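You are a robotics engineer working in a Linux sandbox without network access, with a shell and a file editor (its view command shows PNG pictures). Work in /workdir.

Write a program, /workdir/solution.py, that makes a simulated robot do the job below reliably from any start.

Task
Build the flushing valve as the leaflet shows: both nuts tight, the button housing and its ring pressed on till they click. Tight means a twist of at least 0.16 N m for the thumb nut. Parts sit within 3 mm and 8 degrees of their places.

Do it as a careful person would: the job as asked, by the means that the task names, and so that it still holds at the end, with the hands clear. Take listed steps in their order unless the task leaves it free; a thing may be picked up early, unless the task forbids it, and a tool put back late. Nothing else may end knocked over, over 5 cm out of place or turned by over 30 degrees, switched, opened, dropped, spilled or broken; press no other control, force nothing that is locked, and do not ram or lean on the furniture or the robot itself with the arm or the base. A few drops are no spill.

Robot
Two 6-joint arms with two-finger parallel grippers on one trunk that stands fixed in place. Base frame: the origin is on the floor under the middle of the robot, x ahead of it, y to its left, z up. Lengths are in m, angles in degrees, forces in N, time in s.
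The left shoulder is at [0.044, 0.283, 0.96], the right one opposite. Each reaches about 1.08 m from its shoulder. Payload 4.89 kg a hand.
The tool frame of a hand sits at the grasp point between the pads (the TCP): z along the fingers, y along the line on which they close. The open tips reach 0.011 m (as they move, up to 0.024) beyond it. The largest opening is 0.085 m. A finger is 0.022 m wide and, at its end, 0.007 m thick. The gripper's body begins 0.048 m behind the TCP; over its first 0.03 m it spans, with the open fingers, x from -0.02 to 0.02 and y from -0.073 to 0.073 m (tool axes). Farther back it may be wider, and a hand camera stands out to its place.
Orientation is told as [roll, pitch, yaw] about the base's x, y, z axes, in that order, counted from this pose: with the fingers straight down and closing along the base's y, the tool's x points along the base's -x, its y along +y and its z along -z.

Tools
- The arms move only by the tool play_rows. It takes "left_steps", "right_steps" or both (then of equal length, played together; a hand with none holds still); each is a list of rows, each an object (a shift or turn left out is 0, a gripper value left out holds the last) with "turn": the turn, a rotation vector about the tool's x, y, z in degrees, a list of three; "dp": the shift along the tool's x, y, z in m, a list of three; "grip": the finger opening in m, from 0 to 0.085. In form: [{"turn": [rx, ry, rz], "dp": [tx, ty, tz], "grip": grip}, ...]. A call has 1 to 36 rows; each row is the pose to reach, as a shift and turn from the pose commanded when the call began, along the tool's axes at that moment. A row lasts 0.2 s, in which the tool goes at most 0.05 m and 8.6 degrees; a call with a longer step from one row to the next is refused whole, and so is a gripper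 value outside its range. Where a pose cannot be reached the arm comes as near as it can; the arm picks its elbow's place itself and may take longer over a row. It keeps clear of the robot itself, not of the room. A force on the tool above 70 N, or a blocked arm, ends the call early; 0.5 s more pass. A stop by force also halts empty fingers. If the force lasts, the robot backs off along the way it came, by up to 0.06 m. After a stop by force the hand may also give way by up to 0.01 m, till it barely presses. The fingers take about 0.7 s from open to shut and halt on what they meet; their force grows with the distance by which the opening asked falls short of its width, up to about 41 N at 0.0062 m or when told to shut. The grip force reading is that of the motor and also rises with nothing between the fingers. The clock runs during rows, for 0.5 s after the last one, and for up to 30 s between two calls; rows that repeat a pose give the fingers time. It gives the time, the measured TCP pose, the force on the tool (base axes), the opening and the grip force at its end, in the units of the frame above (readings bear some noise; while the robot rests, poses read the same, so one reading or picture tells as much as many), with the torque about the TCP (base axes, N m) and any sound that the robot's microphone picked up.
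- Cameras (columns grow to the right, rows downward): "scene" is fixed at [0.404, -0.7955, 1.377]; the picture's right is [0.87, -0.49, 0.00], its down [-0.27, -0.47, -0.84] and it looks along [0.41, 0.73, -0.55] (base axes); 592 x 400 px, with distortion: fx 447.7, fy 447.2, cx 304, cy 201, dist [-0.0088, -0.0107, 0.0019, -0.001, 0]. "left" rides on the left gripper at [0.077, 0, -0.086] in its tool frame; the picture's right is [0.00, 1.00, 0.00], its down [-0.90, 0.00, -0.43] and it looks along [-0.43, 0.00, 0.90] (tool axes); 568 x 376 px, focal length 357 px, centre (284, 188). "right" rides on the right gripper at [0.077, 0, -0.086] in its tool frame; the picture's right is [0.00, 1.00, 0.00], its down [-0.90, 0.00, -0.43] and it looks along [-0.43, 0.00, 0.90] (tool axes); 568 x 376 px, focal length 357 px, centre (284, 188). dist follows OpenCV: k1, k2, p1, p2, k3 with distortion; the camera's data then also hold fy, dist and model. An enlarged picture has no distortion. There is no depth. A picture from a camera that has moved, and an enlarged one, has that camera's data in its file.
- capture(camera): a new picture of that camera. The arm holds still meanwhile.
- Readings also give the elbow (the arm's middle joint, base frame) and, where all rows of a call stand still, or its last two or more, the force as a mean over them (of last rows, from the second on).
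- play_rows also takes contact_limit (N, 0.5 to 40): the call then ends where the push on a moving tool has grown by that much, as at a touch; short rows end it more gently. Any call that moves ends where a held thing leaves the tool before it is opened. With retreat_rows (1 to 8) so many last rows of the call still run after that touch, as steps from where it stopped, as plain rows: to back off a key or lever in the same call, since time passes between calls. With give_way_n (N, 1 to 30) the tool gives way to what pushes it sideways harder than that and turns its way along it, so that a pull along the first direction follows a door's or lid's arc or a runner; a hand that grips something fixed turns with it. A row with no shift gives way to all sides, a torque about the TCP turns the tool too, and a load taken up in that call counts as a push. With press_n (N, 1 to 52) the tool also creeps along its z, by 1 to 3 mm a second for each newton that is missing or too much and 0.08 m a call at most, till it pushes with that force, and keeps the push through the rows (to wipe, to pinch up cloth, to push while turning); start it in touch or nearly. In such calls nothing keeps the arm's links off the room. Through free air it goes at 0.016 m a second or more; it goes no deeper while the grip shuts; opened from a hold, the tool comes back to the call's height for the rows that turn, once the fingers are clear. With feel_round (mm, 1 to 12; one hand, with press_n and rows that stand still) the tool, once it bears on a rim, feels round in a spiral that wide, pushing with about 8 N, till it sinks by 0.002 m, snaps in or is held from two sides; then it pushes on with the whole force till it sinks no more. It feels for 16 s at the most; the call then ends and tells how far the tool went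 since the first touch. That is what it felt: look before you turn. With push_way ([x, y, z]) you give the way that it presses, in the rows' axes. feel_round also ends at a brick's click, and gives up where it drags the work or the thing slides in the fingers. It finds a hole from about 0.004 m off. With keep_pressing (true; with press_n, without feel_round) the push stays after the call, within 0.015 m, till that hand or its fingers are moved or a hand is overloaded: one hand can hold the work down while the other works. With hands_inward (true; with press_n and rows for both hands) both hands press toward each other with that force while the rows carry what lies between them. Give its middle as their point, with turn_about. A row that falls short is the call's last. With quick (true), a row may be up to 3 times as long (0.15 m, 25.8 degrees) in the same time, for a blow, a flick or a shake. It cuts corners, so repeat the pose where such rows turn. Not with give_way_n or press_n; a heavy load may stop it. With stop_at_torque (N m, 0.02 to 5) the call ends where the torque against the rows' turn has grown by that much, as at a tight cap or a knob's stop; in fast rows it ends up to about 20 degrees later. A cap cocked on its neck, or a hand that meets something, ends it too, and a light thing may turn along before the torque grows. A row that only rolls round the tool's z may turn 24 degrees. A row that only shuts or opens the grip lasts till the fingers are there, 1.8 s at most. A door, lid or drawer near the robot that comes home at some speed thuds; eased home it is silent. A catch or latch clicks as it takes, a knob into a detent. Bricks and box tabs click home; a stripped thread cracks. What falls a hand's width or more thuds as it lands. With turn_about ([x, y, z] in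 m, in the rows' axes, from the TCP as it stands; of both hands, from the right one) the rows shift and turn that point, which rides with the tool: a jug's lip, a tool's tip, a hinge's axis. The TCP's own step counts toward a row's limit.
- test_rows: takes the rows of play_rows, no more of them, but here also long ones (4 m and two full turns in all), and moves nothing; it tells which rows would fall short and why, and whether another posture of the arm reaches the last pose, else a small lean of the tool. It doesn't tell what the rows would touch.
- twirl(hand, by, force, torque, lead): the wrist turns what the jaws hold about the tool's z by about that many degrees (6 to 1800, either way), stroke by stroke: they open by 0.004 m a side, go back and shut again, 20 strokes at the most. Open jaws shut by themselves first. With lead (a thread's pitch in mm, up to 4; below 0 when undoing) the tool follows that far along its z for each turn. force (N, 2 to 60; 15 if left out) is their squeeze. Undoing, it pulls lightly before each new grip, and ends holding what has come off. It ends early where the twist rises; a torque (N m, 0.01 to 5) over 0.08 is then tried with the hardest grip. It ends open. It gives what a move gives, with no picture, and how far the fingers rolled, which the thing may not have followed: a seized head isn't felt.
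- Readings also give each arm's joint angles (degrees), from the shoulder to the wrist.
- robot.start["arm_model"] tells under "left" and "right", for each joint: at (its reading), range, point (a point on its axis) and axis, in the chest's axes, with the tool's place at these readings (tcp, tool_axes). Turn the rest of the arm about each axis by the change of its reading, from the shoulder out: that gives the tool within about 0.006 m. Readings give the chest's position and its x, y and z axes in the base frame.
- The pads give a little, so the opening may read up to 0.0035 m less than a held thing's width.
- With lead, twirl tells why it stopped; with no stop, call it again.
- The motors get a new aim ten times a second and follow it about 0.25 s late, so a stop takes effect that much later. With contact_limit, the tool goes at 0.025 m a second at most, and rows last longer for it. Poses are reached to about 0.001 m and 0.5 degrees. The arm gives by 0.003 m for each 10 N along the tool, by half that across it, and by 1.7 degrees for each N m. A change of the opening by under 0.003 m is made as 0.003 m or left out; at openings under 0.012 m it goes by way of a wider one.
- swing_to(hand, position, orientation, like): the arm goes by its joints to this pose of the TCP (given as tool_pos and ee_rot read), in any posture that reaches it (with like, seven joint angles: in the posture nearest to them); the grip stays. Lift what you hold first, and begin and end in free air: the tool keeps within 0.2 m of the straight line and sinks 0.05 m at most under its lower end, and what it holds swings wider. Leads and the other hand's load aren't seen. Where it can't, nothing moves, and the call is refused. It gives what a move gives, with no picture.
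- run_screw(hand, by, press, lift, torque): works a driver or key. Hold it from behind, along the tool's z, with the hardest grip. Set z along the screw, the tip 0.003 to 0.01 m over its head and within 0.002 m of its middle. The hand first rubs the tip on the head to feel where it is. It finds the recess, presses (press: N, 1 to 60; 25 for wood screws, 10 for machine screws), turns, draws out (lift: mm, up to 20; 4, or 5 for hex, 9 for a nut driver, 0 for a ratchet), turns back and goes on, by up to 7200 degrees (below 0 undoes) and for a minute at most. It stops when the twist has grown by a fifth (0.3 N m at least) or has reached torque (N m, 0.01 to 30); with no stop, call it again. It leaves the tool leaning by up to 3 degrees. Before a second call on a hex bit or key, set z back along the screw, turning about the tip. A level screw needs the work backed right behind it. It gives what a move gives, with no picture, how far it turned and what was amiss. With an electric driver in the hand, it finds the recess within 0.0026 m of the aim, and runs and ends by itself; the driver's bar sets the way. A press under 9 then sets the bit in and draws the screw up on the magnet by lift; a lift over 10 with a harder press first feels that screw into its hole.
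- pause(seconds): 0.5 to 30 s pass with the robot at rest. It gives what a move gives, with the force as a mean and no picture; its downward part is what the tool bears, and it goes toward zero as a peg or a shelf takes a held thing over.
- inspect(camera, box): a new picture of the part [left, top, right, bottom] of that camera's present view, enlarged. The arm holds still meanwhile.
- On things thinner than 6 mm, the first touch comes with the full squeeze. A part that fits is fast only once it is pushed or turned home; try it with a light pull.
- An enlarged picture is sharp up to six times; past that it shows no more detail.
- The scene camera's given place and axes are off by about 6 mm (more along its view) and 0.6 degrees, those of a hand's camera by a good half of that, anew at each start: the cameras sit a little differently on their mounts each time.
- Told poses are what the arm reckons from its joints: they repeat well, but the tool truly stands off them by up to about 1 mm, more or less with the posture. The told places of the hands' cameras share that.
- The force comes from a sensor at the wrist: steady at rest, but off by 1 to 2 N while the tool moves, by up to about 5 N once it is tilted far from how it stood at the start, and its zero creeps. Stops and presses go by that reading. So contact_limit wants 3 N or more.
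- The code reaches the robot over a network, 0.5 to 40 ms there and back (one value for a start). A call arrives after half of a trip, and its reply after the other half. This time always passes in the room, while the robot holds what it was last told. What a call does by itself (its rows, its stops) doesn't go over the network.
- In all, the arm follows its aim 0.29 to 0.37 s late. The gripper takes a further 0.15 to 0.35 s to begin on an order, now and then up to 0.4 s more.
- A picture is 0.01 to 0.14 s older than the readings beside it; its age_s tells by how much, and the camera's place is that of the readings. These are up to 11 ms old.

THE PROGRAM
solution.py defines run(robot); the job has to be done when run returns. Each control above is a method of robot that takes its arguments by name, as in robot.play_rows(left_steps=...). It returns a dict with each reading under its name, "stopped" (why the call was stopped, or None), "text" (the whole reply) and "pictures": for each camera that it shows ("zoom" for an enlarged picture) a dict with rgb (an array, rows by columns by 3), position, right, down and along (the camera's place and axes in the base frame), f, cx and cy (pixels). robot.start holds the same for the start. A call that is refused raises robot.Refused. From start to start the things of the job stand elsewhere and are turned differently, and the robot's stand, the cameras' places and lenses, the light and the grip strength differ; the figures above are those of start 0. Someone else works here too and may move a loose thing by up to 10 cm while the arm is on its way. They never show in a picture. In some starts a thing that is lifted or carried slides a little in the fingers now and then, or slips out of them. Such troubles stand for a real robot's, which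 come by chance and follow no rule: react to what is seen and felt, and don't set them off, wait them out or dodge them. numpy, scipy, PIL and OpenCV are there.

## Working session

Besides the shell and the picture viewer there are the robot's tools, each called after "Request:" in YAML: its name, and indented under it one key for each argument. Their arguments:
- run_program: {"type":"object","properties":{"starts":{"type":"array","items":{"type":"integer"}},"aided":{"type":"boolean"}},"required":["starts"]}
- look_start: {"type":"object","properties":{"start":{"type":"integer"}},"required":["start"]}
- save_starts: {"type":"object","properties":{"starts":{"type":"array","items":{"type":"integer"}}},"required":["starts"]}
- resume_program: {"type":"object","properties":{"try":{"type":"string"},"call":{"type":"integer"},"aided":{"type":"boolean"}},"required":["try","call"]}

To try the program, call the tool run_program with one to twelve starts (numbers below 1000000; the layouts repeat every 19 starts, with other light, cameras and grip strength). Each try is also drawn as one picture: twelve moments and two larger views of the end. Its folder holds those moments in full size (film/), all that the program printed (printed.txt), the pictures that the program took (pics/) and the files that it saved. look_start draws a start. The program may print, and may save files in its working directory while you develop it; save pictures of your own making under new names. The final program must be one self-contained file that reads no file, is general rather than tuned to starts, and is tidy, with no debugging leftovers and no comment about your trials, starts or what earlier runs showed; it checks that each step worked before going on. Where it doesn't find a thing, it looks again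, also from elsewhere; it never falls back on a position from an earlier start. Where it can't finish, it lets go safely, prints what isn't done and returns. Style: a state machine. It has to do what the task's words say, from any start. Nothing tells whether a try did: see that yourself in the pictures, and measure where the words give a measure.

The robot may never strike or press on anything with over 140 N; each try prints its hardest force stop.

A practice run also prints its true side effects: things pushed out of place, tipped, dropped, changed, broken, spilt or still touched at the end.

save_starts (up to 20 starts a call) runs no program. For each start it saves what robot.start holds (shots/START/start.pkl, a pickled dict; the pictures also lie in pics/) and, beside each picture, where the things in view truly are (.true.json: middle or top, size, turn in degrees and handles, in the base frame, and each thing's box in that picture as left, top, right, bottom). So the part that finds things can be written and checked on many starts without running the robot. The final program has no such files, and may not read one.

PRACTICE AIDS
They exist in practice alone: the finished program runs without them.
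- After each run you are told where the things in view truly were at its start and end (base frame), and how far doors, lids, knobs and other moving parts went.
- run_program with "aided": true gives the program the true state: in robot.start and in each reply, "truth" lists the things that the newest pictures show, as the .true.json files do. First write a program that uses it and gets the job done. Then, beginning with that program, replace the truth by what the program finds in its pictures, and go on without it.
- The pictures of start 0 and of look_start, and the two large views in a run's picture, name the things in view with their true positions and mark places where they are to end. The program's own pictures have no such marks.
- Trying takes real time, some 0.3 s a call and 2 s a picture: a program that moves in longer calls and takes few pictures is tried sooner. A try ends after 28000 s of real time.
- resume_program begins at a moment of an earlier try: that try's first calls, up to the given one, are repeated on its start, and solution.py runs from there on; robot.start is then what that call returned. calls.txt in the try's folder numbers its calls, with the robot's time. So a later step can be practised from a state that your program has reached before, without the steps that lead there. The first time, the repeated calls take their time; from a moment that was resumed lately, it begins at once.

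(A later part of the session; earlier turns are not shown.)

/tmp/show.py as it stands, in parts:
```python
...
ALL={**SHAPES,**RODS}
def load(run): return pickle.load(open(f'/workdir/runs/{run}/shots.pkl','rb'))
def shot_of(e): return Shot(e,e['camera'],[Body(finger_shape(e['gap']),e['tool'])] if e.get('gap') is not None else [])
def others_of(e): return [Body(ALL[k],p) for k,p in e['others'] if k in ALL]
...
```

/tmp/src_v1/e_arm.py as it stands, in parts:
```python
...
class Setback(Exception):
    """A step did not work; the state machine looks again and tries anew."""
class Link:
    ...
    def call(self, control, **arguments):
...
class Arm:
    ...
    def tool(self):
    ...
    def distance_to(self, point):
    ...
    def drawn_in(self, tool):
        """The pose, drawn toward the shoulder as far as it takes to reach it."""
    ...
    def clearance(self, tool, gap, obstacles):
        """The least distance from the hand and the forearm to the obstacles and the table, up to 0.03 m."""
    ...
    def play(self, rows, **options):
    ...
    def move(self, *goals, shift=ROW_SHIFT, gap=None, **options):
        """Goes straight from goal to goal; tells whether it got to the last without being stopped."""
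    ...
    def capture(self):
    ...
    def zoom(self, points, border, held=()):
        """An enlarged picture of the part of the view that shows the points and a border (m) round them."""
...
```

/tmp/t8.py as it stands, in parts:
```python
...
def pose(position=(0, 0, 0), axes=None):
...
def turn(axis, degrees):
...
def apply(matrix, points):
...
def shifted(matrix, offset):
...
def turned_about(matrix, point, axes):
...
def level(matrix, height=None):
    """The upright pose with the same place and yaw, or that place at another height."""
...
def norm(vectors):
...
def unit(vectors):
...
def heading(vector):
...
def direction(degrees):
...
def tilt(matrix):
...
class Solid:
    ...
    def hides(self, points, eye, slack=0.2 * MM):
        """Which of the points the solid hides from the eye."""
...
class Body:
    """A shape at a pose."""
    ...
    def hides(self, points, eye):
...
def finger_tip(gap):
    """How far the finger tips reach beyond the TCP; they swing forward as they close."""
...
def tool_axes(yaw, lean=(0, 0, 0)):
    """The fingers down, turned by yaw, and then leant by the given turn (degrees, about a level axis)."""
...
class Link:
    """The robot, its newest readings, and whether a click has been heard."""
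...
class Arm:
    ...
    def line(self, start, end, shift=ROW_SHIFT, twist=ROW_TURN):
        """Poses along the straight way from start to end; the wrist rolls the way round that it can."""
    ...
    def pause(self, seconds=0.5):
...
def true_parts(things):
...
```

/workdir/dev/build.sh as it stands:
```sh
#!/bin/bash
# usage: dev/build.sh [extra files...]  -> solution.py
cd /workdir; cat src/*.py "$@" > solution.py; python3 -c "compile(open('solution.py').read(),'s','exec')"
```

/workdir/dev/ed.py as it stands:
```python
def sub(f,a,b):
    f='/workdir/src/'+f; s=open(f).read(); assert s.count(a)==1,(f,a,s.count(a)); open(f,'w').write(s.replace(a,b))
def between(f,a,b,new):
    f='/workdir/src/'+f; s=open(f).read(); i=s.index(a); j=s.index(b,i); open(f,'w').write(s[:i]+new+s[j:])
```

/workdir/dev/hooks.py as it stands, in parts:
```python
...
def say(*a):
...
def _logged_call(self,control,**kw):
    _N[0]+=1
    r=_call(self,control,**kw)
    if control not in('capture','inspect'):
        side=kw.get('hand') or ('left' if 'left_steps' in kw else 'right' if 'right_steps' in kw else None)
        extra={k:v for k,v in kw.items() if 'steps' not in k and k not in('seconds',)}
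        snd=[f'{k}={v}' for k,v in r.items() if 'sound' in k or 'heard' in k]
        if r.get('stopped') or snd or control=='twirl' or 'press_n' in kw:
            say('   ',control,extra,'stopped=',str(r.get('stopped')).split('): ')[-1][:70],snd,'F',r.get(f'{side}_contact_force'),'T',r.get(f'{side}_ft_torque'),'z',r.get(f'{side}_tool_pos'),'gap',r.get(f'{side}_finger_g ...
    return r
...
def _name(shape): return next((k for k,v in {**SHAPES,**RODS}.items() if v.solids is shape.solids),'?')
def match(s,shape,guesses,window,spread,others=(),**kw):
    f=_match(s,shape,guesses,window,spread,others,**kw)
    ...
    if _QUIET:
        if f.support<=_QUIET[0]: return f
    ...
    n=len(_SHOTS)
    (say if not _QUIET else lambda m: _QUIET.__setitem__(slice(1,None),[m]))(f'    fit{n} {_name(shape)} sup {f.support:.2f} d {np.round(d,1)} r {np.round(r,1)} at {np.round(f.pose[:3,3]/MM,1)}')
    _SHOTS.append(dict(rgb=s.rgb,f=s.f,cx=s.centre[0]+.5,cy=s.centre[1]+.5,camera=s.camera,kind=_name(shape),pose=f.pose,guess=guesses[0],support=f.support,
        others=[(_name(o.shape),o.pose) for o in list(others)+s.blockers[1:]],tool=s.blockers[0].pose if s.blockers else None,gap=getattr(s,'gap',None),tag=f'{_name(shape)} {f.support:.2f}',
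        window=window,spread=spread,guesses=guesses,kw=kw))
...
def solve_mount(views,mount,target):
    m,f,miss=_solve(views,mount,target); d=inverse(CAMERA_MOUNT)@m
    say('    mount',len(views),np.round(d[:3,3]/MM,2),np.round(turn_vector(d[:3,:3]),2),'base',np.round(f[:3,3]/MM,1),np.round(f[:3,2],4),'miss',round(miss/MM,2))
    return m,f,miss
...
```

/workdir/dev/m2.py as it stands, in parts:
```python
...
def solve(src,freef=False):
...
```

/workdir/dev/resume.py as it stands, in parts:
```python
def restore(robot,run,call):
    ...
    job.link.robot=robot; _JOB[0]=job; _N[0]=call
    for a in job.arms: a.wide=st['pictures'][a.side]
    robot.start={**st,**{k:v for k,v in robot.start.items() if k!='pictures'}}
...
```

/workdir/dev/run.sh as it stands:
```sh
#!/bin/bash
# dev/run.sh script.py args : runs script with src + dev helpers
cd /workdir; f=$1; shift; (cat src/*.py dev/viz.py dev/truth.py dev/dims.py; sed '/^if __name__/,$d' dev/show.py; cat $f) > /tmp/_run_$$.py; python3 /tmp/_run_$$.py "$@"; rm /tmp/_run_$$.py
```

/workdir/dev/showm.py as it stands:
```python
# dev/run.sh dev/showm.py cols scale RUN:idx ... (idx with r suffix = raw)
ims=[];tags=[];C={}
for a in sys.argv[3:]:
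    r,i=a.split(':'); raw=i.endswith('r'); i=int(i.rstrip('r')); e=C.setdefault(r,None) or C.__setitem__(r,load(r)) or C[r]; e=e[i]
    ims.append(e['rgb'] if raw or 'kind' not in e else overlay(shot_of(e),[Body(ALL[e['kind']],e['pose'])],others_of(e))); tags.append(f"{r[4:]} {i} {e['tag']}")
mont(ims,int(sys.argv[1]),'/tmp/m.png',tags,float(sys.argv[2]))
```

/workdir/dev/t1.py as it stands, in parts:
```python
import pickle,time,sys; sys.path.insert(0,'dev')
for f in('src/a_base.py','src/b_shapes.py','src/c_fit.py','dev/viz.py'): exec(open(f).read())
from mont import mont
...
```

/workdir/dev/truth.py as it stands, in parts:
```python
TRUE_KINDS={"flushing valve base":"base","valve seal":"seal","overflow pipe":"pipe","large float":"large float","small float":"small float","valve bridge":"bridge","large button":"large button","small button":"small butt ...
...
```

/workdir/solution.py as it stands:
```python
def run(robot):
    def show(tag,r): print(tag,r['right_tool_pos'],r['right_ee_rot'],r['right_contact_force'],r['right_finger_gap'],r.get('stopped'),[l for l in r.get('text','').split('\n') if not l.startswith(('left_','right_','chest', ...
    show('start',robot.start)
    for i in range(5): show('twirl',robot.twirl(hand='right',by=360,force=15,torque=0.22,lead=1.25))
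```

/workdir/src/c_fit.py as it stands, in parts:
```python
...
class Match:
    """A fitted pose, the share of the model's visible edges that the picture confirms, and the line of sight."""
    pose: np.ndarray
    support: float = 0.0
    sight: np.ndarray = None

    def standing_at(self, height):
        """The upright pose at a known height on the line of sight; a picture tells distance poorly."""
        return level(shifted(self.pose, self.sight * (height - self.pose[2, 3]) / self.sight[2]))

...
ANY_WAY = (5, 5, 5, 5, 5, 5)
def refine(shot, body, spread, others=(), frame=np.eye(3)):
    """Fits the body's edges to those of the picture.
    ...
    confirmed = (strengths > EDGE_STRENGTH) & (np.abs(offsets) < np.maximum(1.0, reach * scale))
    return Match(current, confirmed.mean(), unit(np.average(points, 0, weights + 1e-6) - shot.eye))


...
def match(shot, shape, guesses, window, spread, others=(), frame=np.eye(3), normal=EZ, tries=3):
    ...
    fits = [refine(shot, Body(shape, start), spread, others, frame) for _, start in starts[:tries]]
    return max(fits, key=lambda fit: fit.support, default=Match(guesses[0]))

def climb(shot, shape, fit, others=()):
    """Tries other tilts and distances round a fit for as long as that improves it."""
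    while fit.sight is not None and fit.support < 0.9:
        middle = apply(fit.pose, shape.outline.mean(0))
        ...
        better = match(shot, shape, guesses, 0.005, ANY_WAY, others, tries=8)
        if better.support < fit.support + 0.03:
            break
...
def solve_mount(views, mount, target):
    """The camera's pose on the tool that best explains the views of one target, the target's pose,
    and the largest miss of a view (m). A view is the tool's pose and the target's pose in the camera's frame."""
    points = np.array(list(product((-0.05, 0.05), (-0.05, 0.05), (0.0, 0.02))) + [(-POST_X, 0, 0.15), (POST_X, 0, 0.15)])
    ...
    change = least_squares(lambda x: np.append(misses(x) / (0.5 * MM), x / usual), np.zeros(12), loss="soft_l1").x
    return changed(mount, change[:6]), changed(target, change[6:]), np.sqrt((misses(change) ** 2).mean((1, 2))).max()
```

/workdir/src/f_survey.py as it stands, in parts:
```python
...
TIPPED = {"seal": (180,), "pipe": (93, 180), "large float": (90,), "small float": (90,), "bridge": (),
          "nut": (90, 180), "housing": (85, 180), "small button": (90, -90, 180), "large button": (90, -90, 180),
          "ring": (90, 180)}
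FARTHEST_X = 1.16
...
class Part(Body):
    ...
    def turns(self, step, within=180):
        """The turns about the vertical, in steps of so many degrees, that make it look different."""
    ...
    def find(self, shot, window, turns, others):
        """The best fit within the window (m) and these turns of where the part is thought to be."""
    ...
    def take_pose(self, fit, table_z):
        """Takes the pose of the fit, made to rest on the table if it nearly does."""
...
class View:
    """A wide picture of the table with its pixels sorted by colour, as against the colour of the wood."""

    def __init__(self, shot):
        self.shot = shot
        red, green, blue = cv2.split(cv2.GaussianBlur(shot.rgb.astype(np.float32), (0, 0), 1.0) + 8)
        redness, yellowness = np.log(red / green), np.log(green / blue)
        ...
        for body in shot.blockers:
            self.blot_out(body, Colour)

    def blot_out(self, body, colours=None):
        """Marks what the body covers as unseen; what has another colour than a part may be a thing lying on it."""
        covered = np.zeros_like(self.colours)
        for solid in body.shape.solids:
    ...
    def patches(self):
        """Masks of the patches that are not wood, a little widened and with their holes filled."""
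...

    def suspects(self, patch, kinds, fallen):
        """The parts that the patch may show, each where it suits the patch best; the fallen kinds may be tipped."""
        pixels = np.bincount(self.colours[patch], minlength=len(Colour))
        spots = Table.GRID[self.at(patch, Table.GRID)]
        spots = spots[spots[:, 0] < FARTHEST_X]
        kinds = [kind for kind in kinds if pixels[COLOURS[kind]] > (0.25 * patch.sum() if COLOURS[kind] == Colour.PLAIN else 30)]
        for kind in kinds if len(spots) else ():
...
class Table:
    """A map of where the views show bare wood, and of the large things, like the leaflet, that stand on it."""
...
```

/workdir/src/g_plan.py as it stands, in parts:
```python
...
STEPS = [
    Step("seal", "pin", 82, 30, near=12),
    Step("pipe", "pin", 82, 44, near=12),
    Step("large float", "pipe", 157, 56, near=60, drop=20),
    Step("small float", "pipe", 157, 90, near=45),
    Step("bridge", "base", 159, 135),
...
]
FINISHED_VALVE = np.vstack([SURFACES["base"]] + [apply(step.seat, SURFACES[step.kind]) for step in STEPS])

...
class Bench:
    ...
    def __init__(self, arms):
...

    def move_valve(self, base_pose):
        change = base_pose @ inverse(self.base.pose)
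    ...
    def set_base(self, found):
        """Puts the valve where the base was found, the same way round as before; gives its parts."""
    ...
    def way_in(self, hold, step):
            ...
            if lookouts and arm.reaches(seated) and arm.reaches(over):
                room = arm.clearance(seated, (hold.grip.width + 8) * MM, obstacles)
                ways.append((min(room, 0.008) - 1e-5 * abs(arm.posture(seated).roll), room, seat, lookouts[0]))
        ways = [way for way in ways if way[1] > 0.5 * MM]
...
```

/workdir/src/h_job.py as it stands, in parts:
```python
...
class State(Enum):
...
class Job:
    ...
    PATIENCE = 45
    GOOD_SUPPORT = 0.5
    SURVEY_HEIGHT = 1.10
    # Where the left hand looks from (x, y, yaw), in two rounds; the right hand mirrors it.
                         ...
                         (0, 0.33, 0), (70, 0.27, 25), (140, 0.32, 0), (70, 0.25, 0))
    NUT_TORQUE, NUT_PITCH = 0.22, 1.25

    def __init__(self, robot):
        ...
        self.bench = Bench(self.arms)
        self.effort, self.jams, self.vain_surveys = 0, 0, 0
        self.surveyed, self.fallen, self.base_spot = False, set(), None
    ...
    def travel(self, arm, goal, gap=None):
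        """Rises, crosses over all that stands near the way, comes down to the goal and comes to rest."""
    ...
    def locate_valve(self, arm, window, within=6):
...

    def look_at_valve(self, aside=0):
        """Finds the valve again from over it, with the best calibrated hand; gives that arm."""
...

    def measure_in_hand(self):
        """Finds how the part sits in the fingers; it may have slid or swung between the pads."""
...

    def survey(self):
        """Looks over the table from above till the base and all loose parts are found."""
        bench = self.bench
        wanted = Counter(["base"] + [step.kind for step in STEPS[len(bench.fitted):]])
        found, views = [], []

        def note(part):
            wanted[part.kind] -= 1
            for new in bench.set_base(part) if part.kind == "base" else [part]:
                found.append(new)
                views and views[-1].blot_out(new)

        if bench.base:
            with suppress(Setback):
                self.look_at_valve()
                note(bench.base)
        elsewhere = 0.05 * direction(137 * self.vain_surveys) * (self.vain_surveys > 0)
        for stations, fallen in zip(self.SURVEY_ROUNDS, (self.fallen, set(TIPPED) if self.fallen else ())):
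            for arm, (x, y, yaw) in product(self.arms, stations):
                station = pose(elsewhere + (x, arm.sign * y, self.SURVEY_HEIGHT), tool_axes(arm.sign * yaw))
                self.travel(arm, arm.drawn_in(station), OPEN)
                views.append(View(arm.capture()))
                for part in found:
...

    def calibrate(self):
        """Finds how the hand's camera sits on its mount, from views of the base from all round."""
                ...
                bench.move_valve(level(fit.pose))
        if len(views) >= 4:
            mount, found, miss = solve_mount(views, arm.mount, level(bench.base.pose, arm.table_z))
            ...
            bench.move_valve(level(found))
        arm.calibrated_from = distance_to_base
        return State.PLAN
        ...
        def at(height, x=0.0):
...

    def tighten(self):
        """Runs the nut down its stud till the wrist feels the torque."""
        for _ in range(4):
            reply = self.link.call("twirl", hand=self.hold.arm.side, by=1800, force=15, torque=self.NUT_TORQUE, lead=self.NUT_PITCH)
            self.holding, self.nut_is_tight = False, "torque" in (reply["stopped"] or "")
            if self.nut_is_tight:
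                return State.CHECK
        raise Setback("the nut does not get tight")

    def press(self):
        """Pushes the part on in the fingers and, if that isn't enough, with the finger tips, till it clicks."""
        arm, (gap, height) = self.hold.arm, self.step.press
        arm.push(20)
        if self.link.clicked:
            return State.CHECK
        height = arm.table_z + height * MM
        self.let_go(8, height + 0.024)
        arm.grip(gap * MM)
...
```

Request:
resume_program:
  try: "021_start2"
  call: 445

```text
start 2: the program ran to its end; ended at 939 s after 5 calls; force stops 0; side effects: none; picture: runs/023_start2/film.png
truly, at the start (base frame, m): flushing valve base middle [0.946, -0.035, 0.819], turned 95.0 degrees; valve seal middle [0.677, -0.052, 0.747], turned 172.0 degrees; overflow pipe middle [0.692, 0.05, 0.796], turned -40.0 degrees; large float middle [0.904, 0.127, 0.757], turned 49.0 degrees; small float middle [0.756, 0.292, 0.75], turned -40.0 degrees; valve bridge middle [0.776, -0.208, 0.745], turned -53.0 degrees; large button middle [0.808, -0.01, 0.752], turned 148.0 degrees; small button middle [0.775, -0.464, 0.752], turned -157.0 degrees; thumb nut middle [0.748, -0.378, 0.748], turned 88.0 degrees; thumb nut middle [0.681, -0.208, 0.748], turned 44.0 degrees; button housing middle [0.666, -0.347, 0.758], turned 47.0 degrees; button ring middle [0.868, -0.398, 0.747], turned 57.0 degrees
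truly, at the end (base frame, m): flushing valve base middle [0.747, -0.053, 0.819], turned 39.0 degrees; valve seal middle [0.747, -0.053, 0.777], turned 167.0 degrees; overflow pipe middle [0.746, -0.053, 0.84], turned -1.0 degrees; large float middle [0.747, -0.052, 0.813], turned 62.0 degrees; small float middle [0.746, -0.053, 0.84], turned -45.0 degrees; valve bridge middle [0.746, -0.052, 0.88], turned 39.0 degrees; large button middle [0.795, 0.095, 0.752], turned 148.0 degrees; small button middle [0.775, -0.464, 0.752], turned -157.0 degrees; thumb nut middle [0.712, -0.081, 0.895], turned 150.0 degrees; thumb nut middle [0.782, -0.024, 0.893], turned 46.0 degrees; button housing middle [0.666, -0.347, 0.758], turned 47.0 degrees; button ring middle [0.868, -0.398, 0.747], turned 57.0 degrees
start [0.7129, -0.0819, 0.9283] [0.1, -0.2, 9.8] [1.7, 0.6, -2.0] 0.0241 stopped in row 6 (right hand): the force on the tool changed by as much as was asked; the commanded pose now lies on the row's line, as far along as the tool got ["stopped in row 6 (right hand): the force on the tool changed by as much as was asked; the commanded pose now lies on the row's line, as far along as the tool got"]
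twirl [0.712, -0.082, 0.9284] [0.4, -0.6, 10.2] [0.3, 0.8, -1.1] 0.0364 None ['fingers rolled: 360.0', 'strokes: 4']
twirl [0.7117, -0.0817, 0.9275] [0.4, -0.4, 10.2] [0.0, 0.4, -1.1] 0.0375 None ['fingers rolled: 360.0', 'strokes: 4']
twirl [0.7117, -0.0816, 0.9269] [0.5, -0.5, 10.5] [0.0, 0.6, -1.1] 0.0372 None ['fingers rolled: 360.0', 'strokes: 4']
twirl [0.7121, -0.0815, 0.9258] [0.6, -0.5, 10.0] [-0.3, 0.4, -0.8] 0.0372 None ['fingers rolled: 360.0', 'strokes: 4']
twirl [0.7132, -0.0818, 0.9276] [1.9, -0.7, 49.9] [0.7, 0.6, -1.2] 0.0 the grip shut on nothing ['fingers rolled: 320.0', 'strokes: 3', 'stopped: the grip shut on nothing']
```

```bash
cd /workdir && PYTHONPATH=dev python3 - <<'EOF'
from ed import *
sub('c_fit.py','''    """A fitted pose, the share of the model's visible edges that the picture confirms, and the line of sight."""
    pose: np.ndarray
    support: float = 0.0
    sight: np.ndarray = None
''','''    """A fitted pose, the share of the model's visible edges that the picture confirms, and the line of sight.
    Its certainty is that share for the edges of the worst direction, lessened if much of the model is out of sight."""
    pose: np.ndarray
    support: float = 0.0
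    sight: np.ndarray = None
    certainty: float = 0.0
''')
sub('c_fit.py','''    return Match(current, confirmed.mean(), unit(np.average(points, 0, weights + 1e-6) - shot.eye))
''','''    worst_direction = np.linalg.eigvals(np.linalg.solve(normals.T @ normals + np.eye(2), normals.T * confirmed @ normals)).real.min()
    facing = ~body.hides(apply(body.pose, body.shape.points), shot.eye)
    return Match(current, confirmed.mean(), unit(np.average(points, 0, weights + 1e-6) - shot.eye),
                 worst_direction * min(1, len(points) / (0.7 * facing.sum())))
''')
EOF
cat > /tmp/q.py <<'EOF'
import re,json,glob,collections
def layout(k):
    seen=[]
    for f in glob.glob(f'/workdir/shots/{k%19}/pics/*.true.json'):
        for t in json.load(open(f))['things']:
            if not any(t['name']==u['name'] and t['centre']==u['centre'] for u in seen): seen.append(t)
    return true_parts(seen)
T=collections.defaultdict(list);F=[]
for run in sorted(glob.glob('/workdir/runs/02[01]_start*')):
    k=int(run.split('start')[1]); S=load(run.split('/')[-1]); P=layout(k); st=None; n=0
    for l in open(run+'/log.txt'):
        m=re.search(r'\] ([A-Z_]{3,}) ',l)
        if m: st=m[1]; n+=st=='SURVEY'
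        m=re.search(r'fit(\d+) .* sup (\S+)',l)
        if m and st=='SURVEY' and float(m[2])>0.5:
            e=S[int(m[1])]; 
            f=refine(shot_of(e),Body(ALL[e['kind']],e['pose']),(1,1,1,.1,.1,.1),others_of(e))
            true=any(p.kind==e['kind'] and norm(p.place-e['pose'][:3,3])<0.02 for p in P)
            if n==1 and true: T[e['kind']].append((round(f.certainty,2),round(f.support,2)))
            elif n==1 or e['pose'][0,3]>1.07 or abs(e['pose'][1,3])>0.6 or tilt(e['pose'])>10: F.append((round(f.certainty,2),round(f.support,2),e['kind'],run[-11:],int(m[1]),round(tilt(e['pose']))))
for k,v in T.items(): print(k,len(v),sorted((float(a),float(b)) for a,b in v)[:7])
for f in sorted(F)[::-1][:14]: print(*f)
EOF
dev/run.sh /tmp/q.py
```

```text
seal 14 [(0.93, 0.97), (0.94, 0.97), (0.94, 0.97), (0.94, 0.97), (0.95, 0.98), (0.95, 0.98), (0.95, 0.98)]
base 14 [(0.71, 0.81), (0.73, 0.79), (0.74, 0.83), (0.74, 0.83), (0.77, 0.79), (0.77, 0.8), (0.78, 0.81)]
bridge 13 [(0.68, 0.76), (0.69, 0.78), (0.69, 0.78), (0.69, 0.79), (0.7, 0.79), (0.71, 0.79), (0.74, 0.8)]
large float 14 [(0.81, 0.85), (0.85, 0.87), (0.85, 0.92), (0.86, 0.88), (0.87, 0.88), (0.87, 0.9), (0.89, 0.9)]
nut 28 [(0.72, 0.85), (0.79, 0.87), (0.84, 0.92), (0.84, 0.92), (0.85, 0.91), (0.91, 0.96), (0.92, 0.97)]
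small float 14 [(0.82, 0.85), (0.83, 0.85), (0.84, 0.91), (0.85, 0.9), (0.86, 0.9), (0.87, 0.91), (0.87, 0.91)]
pipe 15 [(0.52, 0.6), (0.77, 0.89), (0.81, 0.9), (0.83, 0.9), (0.83, 0.91), (0.83, 0.92), (0.83, 0.92)]
large button 15 [(0.67, 0.75), (0.68, 0.79), (0.74, 0.89), (0.75, 0.78), (0.75, 0.9), (0.76, 0.81), (0.76, 0.89)]
small button 13 [(0.63, 0.88), (0.67, 0.7), (0.7, 0.75), (0.77, 0.88), (0.82, 0.87), (0.84, 0.89), (0.85, 0.93)]
ring 14 [(0.84, 0.87), (0.84, 0.87), (0.85, 0.88), (0.85, 0.89), (0.85, 0.89), (0.86, 0.89), (0.87, 0.9)]
housing 14 [(0.7, 0.74), (0.72, 0.75), (0.74, 0.77), (0.76, 0.8), (0.79, 0.83), (0.79, 0.83), (0.79, 0.84)]
0.62 0.8 housing /021_start0 342 91
0.62 0.8 housing /021_start0 341 91
0.61 0.64 housing /021_start0 579 90
0.61 0.62 ring /021_start9 204 84
0.61 0.62 ring /021_start9 203 84
0.6 0.79 housing /021_start0 286 91
0.59 0.64 housing /021_start0 340 90
0.59 0.62 housing /021_start0 405 89
0.58 0.58 housing /021_start0 277 64
0.57 0.78 housing /021_start0 465 91
0.57 0.78 housing /021_start0 464 91
0.57 0.78 housing /021_start0 285 91
0.57 0.62 housing /021_start0 284 90
0.56 0.58 housing /021_start0 276 64
```

```bash
cd /workdir && dev/run.sh dev/showm.py 3 0.7 021_start0:342 021_start0:579 021_start9:204 021_start0:277 021_start0:465 021_start0:405; sed -i 's/for f in sorted(F)\[::-1\]\[:14\]: print(\*f)/for f in [f for f in sorted(F)[::-1] if f[-1]<10][:8]: print(*f)/; s/^for k,v in T.items.*//' /tmp/q.py; dev/run.sh /tmp/q.py
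```

```text
0.53 0.53 bridge /021_start9 2 0
0.52 0.55 housing /020_start0 17 0
0.51 0.55 housing /021_start0 28 0
0.49 0.5 bridge /020_start3 21 0
0.48 0.51 bridge /021_start2 13 0
0.46 0.59 large button /021_start2 6 0
0.45 0.5 bridge /021_start7 19 0
0.44 0.56 nut /021_start2 10 0
```

View /tmp/m.png

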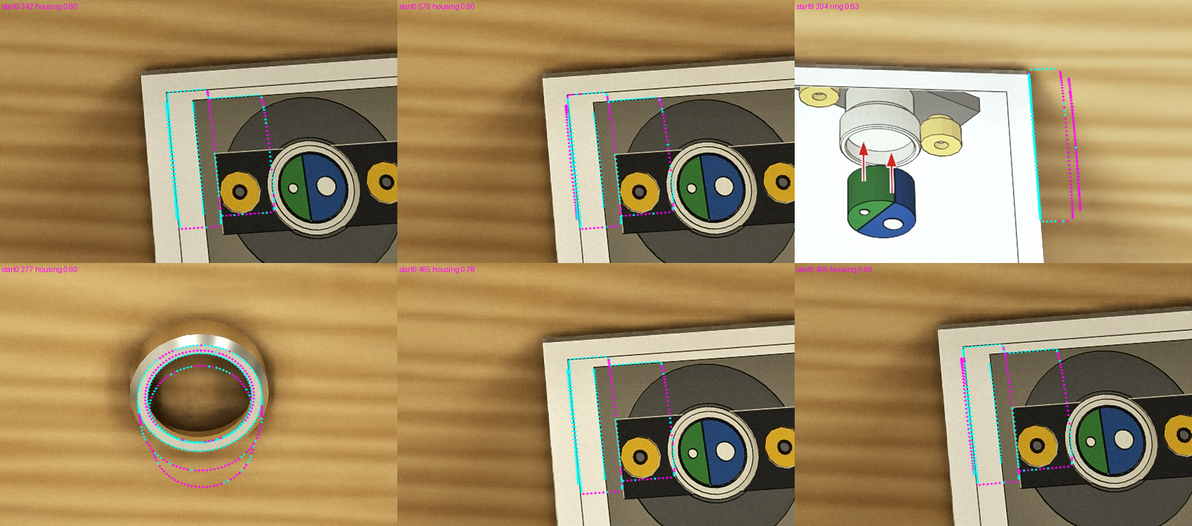

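```bash
cd /workdir && PYTHONPATH=dev python3 - <<'EOF'
from ed import *
sub('c_fit.py','return max(fits, key=lambda fit: fit.support, default=Match(guesses[0]))','return max(fits, key=lambda fit: fit.support + fit.certainty, default=Match(guesses[0]))')
sub('c_fit.py','while fit.sight is not None and fit.support < 0.9:','while 0.05 < fit.certainty < 0.88:')
sub('c_fit.py','if better.support < fit.support + 0.03:','if better.support + better.certainty < fit.support + fit.certainty + 0.05:')
sub('c_fit.py','''    and the largest miss of a view (m). A view''','''    and each view's miss (m). A view''')
sub('c_fit.py','np.sqrt((misses(change) ** 2).mean((1, 2))).max()','np.sqrt((misses(change) ** 2).mean((1, 2)))')
sub('e_arm.py','''        """Pushes along the fingers, and then takes back what the arm has given."""
        self.play([{}] * 12, press_n=force)
        self.play([{"dp": [0, 0, -share * force * self.GIVE]} for share in (0.5, 1)])
''','''        """Pushes along the fingers, and eases off again."""
        for press in (force, 3):
            self.play([{}] * 12, press_n=press)
''')
sub('e_arm.py','MAX_STRETCH, MAX_ROLL, GIVE = 0.808, 168, 0.3 * MM','MAX_STRETCH, MAX_ROLL = 0.808, 168')
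sub('f_survey.py','''    def __init__(self, shot):
        self.shot = shot
''','''    def __init__(self, shot, known):
        self.shot = shot
''')
sub('f_survey.py','''            self.blot_out(body, Colour)

''','''            self.blot_out(body, Colour)
        for part in known:
            self.blot_out(part)

''')
sub('f_survey.py','''    def suspects(self, patch, kinds, fallen):
        """The parts that the patch may show, each where it suits the patch best; the fallen kinds may be tipped."""
        pixels = np.bincount(self.colours[patch], minlength=len(Colour))
        spots = Table.GRID[self.at(patch, Table.GRID)]
        spots = spots[spots[:, 0] < FARTHEST_X]
''','''    def suspects(self, patch, kinds, fallen, spots):
        """The parts that the patch may show, each at the spot that suits it best; the fallen kinds may be tipped."""
        pixels, spots = np.bincount(self.colours[patch], minlength=len(Colour)), spots[self.at(patch, spots)]
''')
sub('g_plan.py','''    def move_valve(self, base_pose):''','''    def missing(self, found):
        """The kinds of part that are still needed but not among these."""
        needed = Counter(["base"] + [step.kind for step in STEPS[len(self.fitted):]])
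        return needed - Counter(part.kind for part in found if part not in self.fitted)

    def where_to_search(self):
        return Table.GRID[self.table.room > 0.01 if self.table else Table.GRID[..., 0] < FARTHEST_X]

    def move_valve(self, base_pose):''')
sub('g_plan.py','''                room = arm.clearance(seated, (hold.grip.width + 8) * MM, obstacles)
''','''                room = min(arm.clearance(turned_about(seated, seat[:3, 3], turn(EZ, angle)), (hold.grip.width + 8) * MM, obstacles)
                           for angle in (TWIRL_STROKE if step.kind == "nut" else (0,)))
''')
sub('g_plan.py','''FINISHED_VALVE =''','''TWIRL_STROKE = (0, 30, 60, 90)
FINISHED_VALVE =''')
between('h_job.py','    def look_at_valve(','    def measure_in_hand(','''    def search_valve(self, found):
        """Finds the valve again and adds it to what is found, and so the step's part if it is on the way to its seat."""
        bench, step, place = self.bench, self.step, self.bench.base.place
        arm = min(self.arms, key=lambda arm: (arm.calibrated_from, arm.distance_to(place)))
        yaw = heading(place - arm.shoulder) + (0, 50, -50)[self.searches % 3]
        self.travel(arm, arm.drawn_in(pose(place + 0.24 * EZ, tool_axes(yaw))), OPEN)
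        self.locate_valve(arm, 0.02)
        found += [part for part in bench.valve if part not in found]
        shape, seat = SHAPES[step.kind], bench.base.pose @ step.seat
        if step.kind in self.fallen & set(bench.missing(found)) and all(part.foot < seat[2, 3] - 0.01 for part in found
                                                                        if part not in bench.valve):
            guesses = [shifted(seat, z * MM * EZ) for z in np.arange(0, step.entry - step.z + 2, 3)]
            shot = arm.zoom(np.vstack([apply(guess, shape.outline) for guess in guesses]), 0.012)
            fit = climb(shot, shape, match(shot, shape, guesses, 0.012, ANY_WAY, found, tries=10), found)
            if fit.certainty > self.CERTAIN_FALLEN:
                found.append(Part(step.kind, fit.pose))

    def search_view(self, arm, view, found, fallen):
        """Adds the missing parts that the view shows to what is found."""
        tried = set()
        while patches := [patch for patch in view.patches() if patch.tobytes() not in tried]:
            for patch in patches:
                tried.add(patch.tobytes())
                suspects = list(view.suspects(patch, self.bench.missing(found), fallen, self.bench.where_to_search()))
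                if suspects and (part := self.identify(arm, suspects, found, fallen)):
                    for new in self.bench.set_base(part) if part.kind == "base" else [part]:
                        found.append(new)
                        view.blot_out(new)

    def identify(self, arm, suspects, known, fallen):
        """The suspect, if any, that an enlarged picture confirms by its edges."""
        shot = arm.zoom(np.vstack([part.outline for part in suspects]), 0.02)
        fits = {part: part.find(shot, 0.02, part.turns(5), known) for part in suspects}
        for part in sorted(suspects, key=lambda part: -fits[part].certainty)[:4]:
            if part.kind in fallen:
                fits[part] = climb(shot, part.shape, fits[part], known)
        part = max(suspects, key=lambda part: fits[part].certainty)
        if fits[part].certainty < (self.CERTAIN if tilt(fits[part].pose) < 2.5 else self.CERTAIN_FALLEN):
            return None
        if part.kind in fallen:
            part.take_pose(fits[part], arm.table_z)
        else:
            part.pose = fits[part].standing_at(arm.table_z)
        return part

''')
between('h_job.py','    def survey(self):','    def calibrate(self):','''    def survey(self):
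        """Looks over the table from above till the base and all loose parts are found, each time from other places."""
        bench, found, views = self.bench, [], []
        elsewhere = 0.04 * direction(137 * self.searches) * (self.searches > 0)
        for stations, fallen in zip(self.SURVEY_ROUNDS, (self.fallen, set(TIPPED) if self.fallen else ())):
            if bench.base:
                with suppress(Setback):
                    self.search_valve(found)
            for arm, (x, y, yaw) in product(self.arms, stations):
                station = pose(elsewhere + (x, arm.sign * y, self.SURVEY_HEIGHT), tool_axes(arm.sign * yaw))
                self.travel(arm, arm.drawn_in(station), OPEN)
                views.append(View(arm.capture(), found))
                self.search_view(arm, views[-1], found, fallen)
            self.searches += 1
            if not bench.missing(found):
                bench.loose = [part for part in found if part not in bench.valve]
                bench.table, self.base_spot, self.surveyed = Table(views, found), None, True
                return State.PLAN
        self.effort += 6
        raise Setback(f"not found on the table: {', '.join(bench.missing(found))}")

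''')
sub('h_job.py','''    GOOD_SUPPORT = 0.5
''','''    GOOD_SUPPORT, CERTAIN, CERTAIN_FALLEN = 0.5, 0.6, 0.66
''')
sub('h_job.py','self.effort, self.jams, self.vain_surveys = 0, 0, 0','self.effort, self.jams, self.searches = 0, 0, 0')
between('h_job.py','        if len(views) >= 4:','        arm.calibrated_from = distance_to_base','''        while len(views) >= 4:
            mount, found, misses = solve_mount(views, arm.mount, level(bench.base.pose, arm.table_z))
            if misses.max() < 0.7 * MM:
                arm.mount, arm.table_z = mount, found[2, 3]
                bench.move_valve(level(found))
                break
            if len(views) <= 5:
                raise Setback("the views of the base don't agree")
            del views[misses.argmax()]
''')
between('h_job.py','    def tighten(self):','    def press(self):','''    def tighten(self):
        """Runs the nut down its stud till the wrist feels the torque, taking it low down before each run."""
        arm, grip = self.hold.arm, self.hold.grip
        arm.grip((grip.width + 10) * MM)
        self.holding = False
        for _ in range(5):
            height = self.seat[2, 3] + self.NUT_TIPS + finger_tip(grip.width * MM)
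            arm.move(shifted(arm.tool, (height - arm.tool[2, 3]) * EZ), contact_limit=5)
            reply = self.link.call("twirl", hand=arm.side, by=1800, force=15, torque=self.NUT_TORQUE, lead=self.NUT_PITCH)
            self.nut_is_tight = "torque" in (reply["stopped"] or "")
            if self.nut_is_tight:
                return State.CHECK
            if reply["stopped"]:
                break
        raise Setback("the nut does not get tight")

''')
sub('h_job.py','NUT_TORQUE, NUT_PITCH = 0.22, 1.25','NUT_TORQUE, NUT_PITCH, NUT_TIPS = 0.22, 1.25, 11 * MM')
s=open('/workdir/dev/hooks.py').read()
s=s.replace("'miss',round(miss/MM,2))","'miss',round(miss.max()/MM,2))")
s=s.replace("sup {f.support:.2f} d","sup {f.support:.2f} c {f.certainty:.2f} d")
s=s.replace("tag=f'{_name(shape)} {f.support:.2f}'","tag=f'{_name(shape)} {f.support:.2f}/{f.certainty:.2f}'")
s=s.replace("'z',r.get(f'{side}_tool_pos'),","'z',r.get(f'{side}_tool_pos'),r.get(f'{side}_ee_rot') if control=='twirl' else '',")
open('/workdir/dev/hooks.py','w').write(s)
s=open('/workdir/dev/resume.py').read()
s=s.replace("    for a in job.arms: a.wide","    job.searches=getattr(job,'searches',1)\n    for a in job.arms: a.wide")
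open('/workdir/dev/resume.py','w').write(s)
EOF
grep -n -- "-> PICK" runs/021_start2/log.txt | tail -12 | head -5 | cut -c1-100; echo "FROM=('021_start2',413)" > /tmp/x.py; grep -- "-> PICK ('nut'" runs/021_start2/log.txt | head -3
```

```text
190:[ 462.6 #323]     -> PICK ('small float', 'left', 0) None 0.1s
210:[ 500.1 #352]     -> PICK ('bridge', 'right', 0) None 0.0s
229:[ 542.1 #382]     -> PICK ('nut', 'right', 0) None 0.1s
254:[ 739.3 #412]     -> PICK ('nut', 'right', 0) None 0.1s
309:[ 971.7 #491]     -> PICK ('nut', 'right', 144) [ 0.791 -0.227] 1.5s
[ 542.1 #382]     -> PICK ('nut', 'right', 0) None 0.1s
[ 739.3 #412]     -> PICK ('nut', 'right', 0) None 0.1s
[ 971.7 #491]     -> PICK ('nut', 'right', 144) [ 0.791 -0.227] 1.5s
```

```bash
cd /workdir && cat > dev/drop.py <<'EOF'

# practice only: lets parts go in mid-carry to exercise the recovery
_DROPPED=set(); _RNG=[None]; DROP_P=0.55; DROP_KINDS=None
_go=Arm.go
def _dropping_go(self,*goals,**kw):
    j=_JOB[0]
    if _RNG[0] is None: _RNG[0]=np.random.default_rng(int(abs(self.shoulder).sum()*1e7)%100000+globals().get('SEED',0))
    n=len(j.bench.fitted)
    if j.holding and len(goals)>2 and kw.get('shift')==0.03 and n not in _DROPPED and j.set_down_at is None:
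        _DROPPED.add(n)
        if _RNG[0].random()<DROP_P and (DROP_KINDS is None or j.hold.part.kind in DROP_KINDS):
            steps=[s for a,b in zip((self.tool,*goals),goals) for s in self.line(a,b,0.03)]
            k=int(_RNG[0].integers(2,len(steps)+1))
            self.move(*steps[:k],shift=0.031); self.move(*(steps[k:k+2] or steps[-1:]),shift=0.031,gap=min(OPEN,self.gap+0.014)); self.pause(1); self.grip(0)
            say('  DROP',j.hold.part.kind,f'{k}/{len(steps)}','from',np.round((self.tool[:3,3]-j.bench.base.place)/MM))
            raise Setback('dropped')
    return _go(self,*goals,**kw)
Arm.go=_dropping_go
_tcall=Link.call; _TRUE={}
def _truth_call(self,control,**kw):
    r=_tcall(self,control,**kw); j=_JOB[0]
    if j and control=='capture':
        for t in r.get('truth') or []:
            k=TRUE_KINDS.get(t['name'])
            if k in j.fallen and k in j.bench.missing([]):
                m=f"    true {k} {np.round(np.array(t['centre'])/MM)} z {t.get('foot_top_z')} {({a:b for a,b in t.items() if 'tilt' in a or 'tip' in a or 'up' in a})}"
                if m not in _TRUE: _TRUE[m]=1; say(m)
    return r
Link.call=_truth_call
EOF
echo "FROM=('021_start2',412)" > /tmp/x.py; dev/build.sh dev/truth.py dev/hooks.py dev/resume.py /tmp/x.py; python3 -c "
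import json;t=json.load(open('/workdir/shots/0/pics/000_scene.true.json'));print(t['things'][1])"
```

```text
{'name': 'valve seal', 'centre': [0.688, 0.178, 0.747], 'size': [0.056, 0.056, 0.014], 'yaw': 80.0, 'tilt': 0, 'foot_top_z': [0.74, 0.754], 'box': [199, 188, 217, 202]}
```

Request:
resume_program:
  try: "021_start2"
  call: 412

```text
start 2: the program ran to its end; ended at 1253 s after 261 calls; force stops 0; side effects: none; picture: runs/024_start2/film.png
truly, at the start (base frame, m): flushing valve base middle [0.946, -0.035, 0.819], turned 95.0 degrees; valve seal middle [0.677, -0.052, 0.747], turned 172.0 degrees; overflow pipe middle [0.692, 0.05, 0.796], turned -40.0 degrees; large float middle [0.904, 0.127, 0.757], turned 49.0 degrees; small float middle [0.756, 0.292, 0.75], turned -40.0 degrees; valve bridge middle [0.776, -0.208, 0.745], turned -53.0 degrees; large button middle [0.808, -0.01, 0.752], turned 148.0 degrees; small button middle [0.775, -0.464, 0.752], turned -157.0 degrees; thumb nut middle [0.748, -0.378, 0.748], turned 88.0 degrees; thumb nut middle [0.681, -0.208, 0.748], turned 44.0 degrees; button housing middle [0.666, -0.347, 0.758], turned 47.0 degrees; button ring middle [0.868, -0.398, 0.747], turned 57.0 degrees
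truly, at the end (base frame, m): flushing valve base middle [0.749, -0.057, 0.819], turned 36.0 degrees; valve seal middle [0.749, -0.057, 0.777], turned 163.0 degrees; overflow pipe middle [0.749, -0.056, 0.84], turned -4.0 degrees; large float middle [0.75, -0.056, 0.813], turned 59.0 degrees; small float middle [0.749, -0.057, 0.84], turned -49.0 degrees; valve bridge middle [0.749, -0.056, 0.88], turned 36.0 degrees; large button middle [0.743, -0.06, 0.923], turned 36.0 degrees; small button middle [0.759, -0.049, 0.923], turned 36.0 degrees; thumb nut middle [0.713, -0.083, 0.893], turned 87.0 degrees; thumb nut middle [0.786, -0.03, 0.893], turned 42.0 degrees; button housing middle [0.749, -0.056, 0.903], turned 123.0 degrees; button ring middle [0.749, -0.056, 0.919], turned 123.0 degrees
aim: the right arm was stopped: stopped in row 8 (right hand): the held thing left the tool; the commanded pose is now the measured one
```

```bash
cd /workdir && ls && ls src dev && wc -l src/* && dev/sum.sh 024
```

```text
dev
pics
runs
shots
solution.py
src
start0
dev:
aided.py
build.sh
core0.py
dims.py
drop.py
dry.sh
e1.py
e2.py
e3.py
e4.py
e5.py
e6.py
e7.py
ed.py
hooks.py
k.sh
lib0.py
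log.sh
m1.py
m2.py
m3.py
m4.py
meas.py
mont.py
resume.py
run.sh
s0.py
s2.py
show.py
show.sh
showm.py
sum.sh
t1.py
t2.py
t3.py
t4.py
t5.py
t6.py
t7.py
t8.py
truth.py
viz.py

src:
a_base.py
b_shapes.py
c_fit.py
d_hand.py
e_arm.py
f_survey.py
g_plan.py
h_job.py
   96 src/a_base.py
  191 src/b_shapes.py
  190 src/c_fit.py
   85 src/d_hand.py
  184 src/e_arm.py
  180 src/f_survey.py
  383 src/g_plan.py
  537 src/h_job.py
 1846 total
== 024_start2 [1245.8 #669] 
  #459 AIM housing right: LOST/THUD  z [0.6921, -0.2812, 0.9592] gap 0.0151
  #459 AIM housing right: the right arm was stopped: stopped in row 8 (right hand): the held thing left the tool
  #544 PRESS housing right: play_rows {'press_n': 3} stopped= None []
  #552 PRESS housing right: play_rows {'press_n': 50} stopped= None ['heard=snap']
  #553 PRESS housing right: play_rows {'press_n': 3} stopped= None []
  #574 AIM small button right: in hand change [-1.24 -0.25 2.73] [0.3 2.1 0.3]
  #624 CHECK large button left: seated off [1.74 1.55 0. ]
  #652 PRESS ring right: play_rows {'press_n': 3} stopped= None []
  #660 PRESS ring right: play_rows {'press_n': 50} stopped= None ['heard=snap']
  #661 PRESS ring right: LOST/THUD  z [0.7486, -0.0556, 0.9473] gap 0.0451
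```

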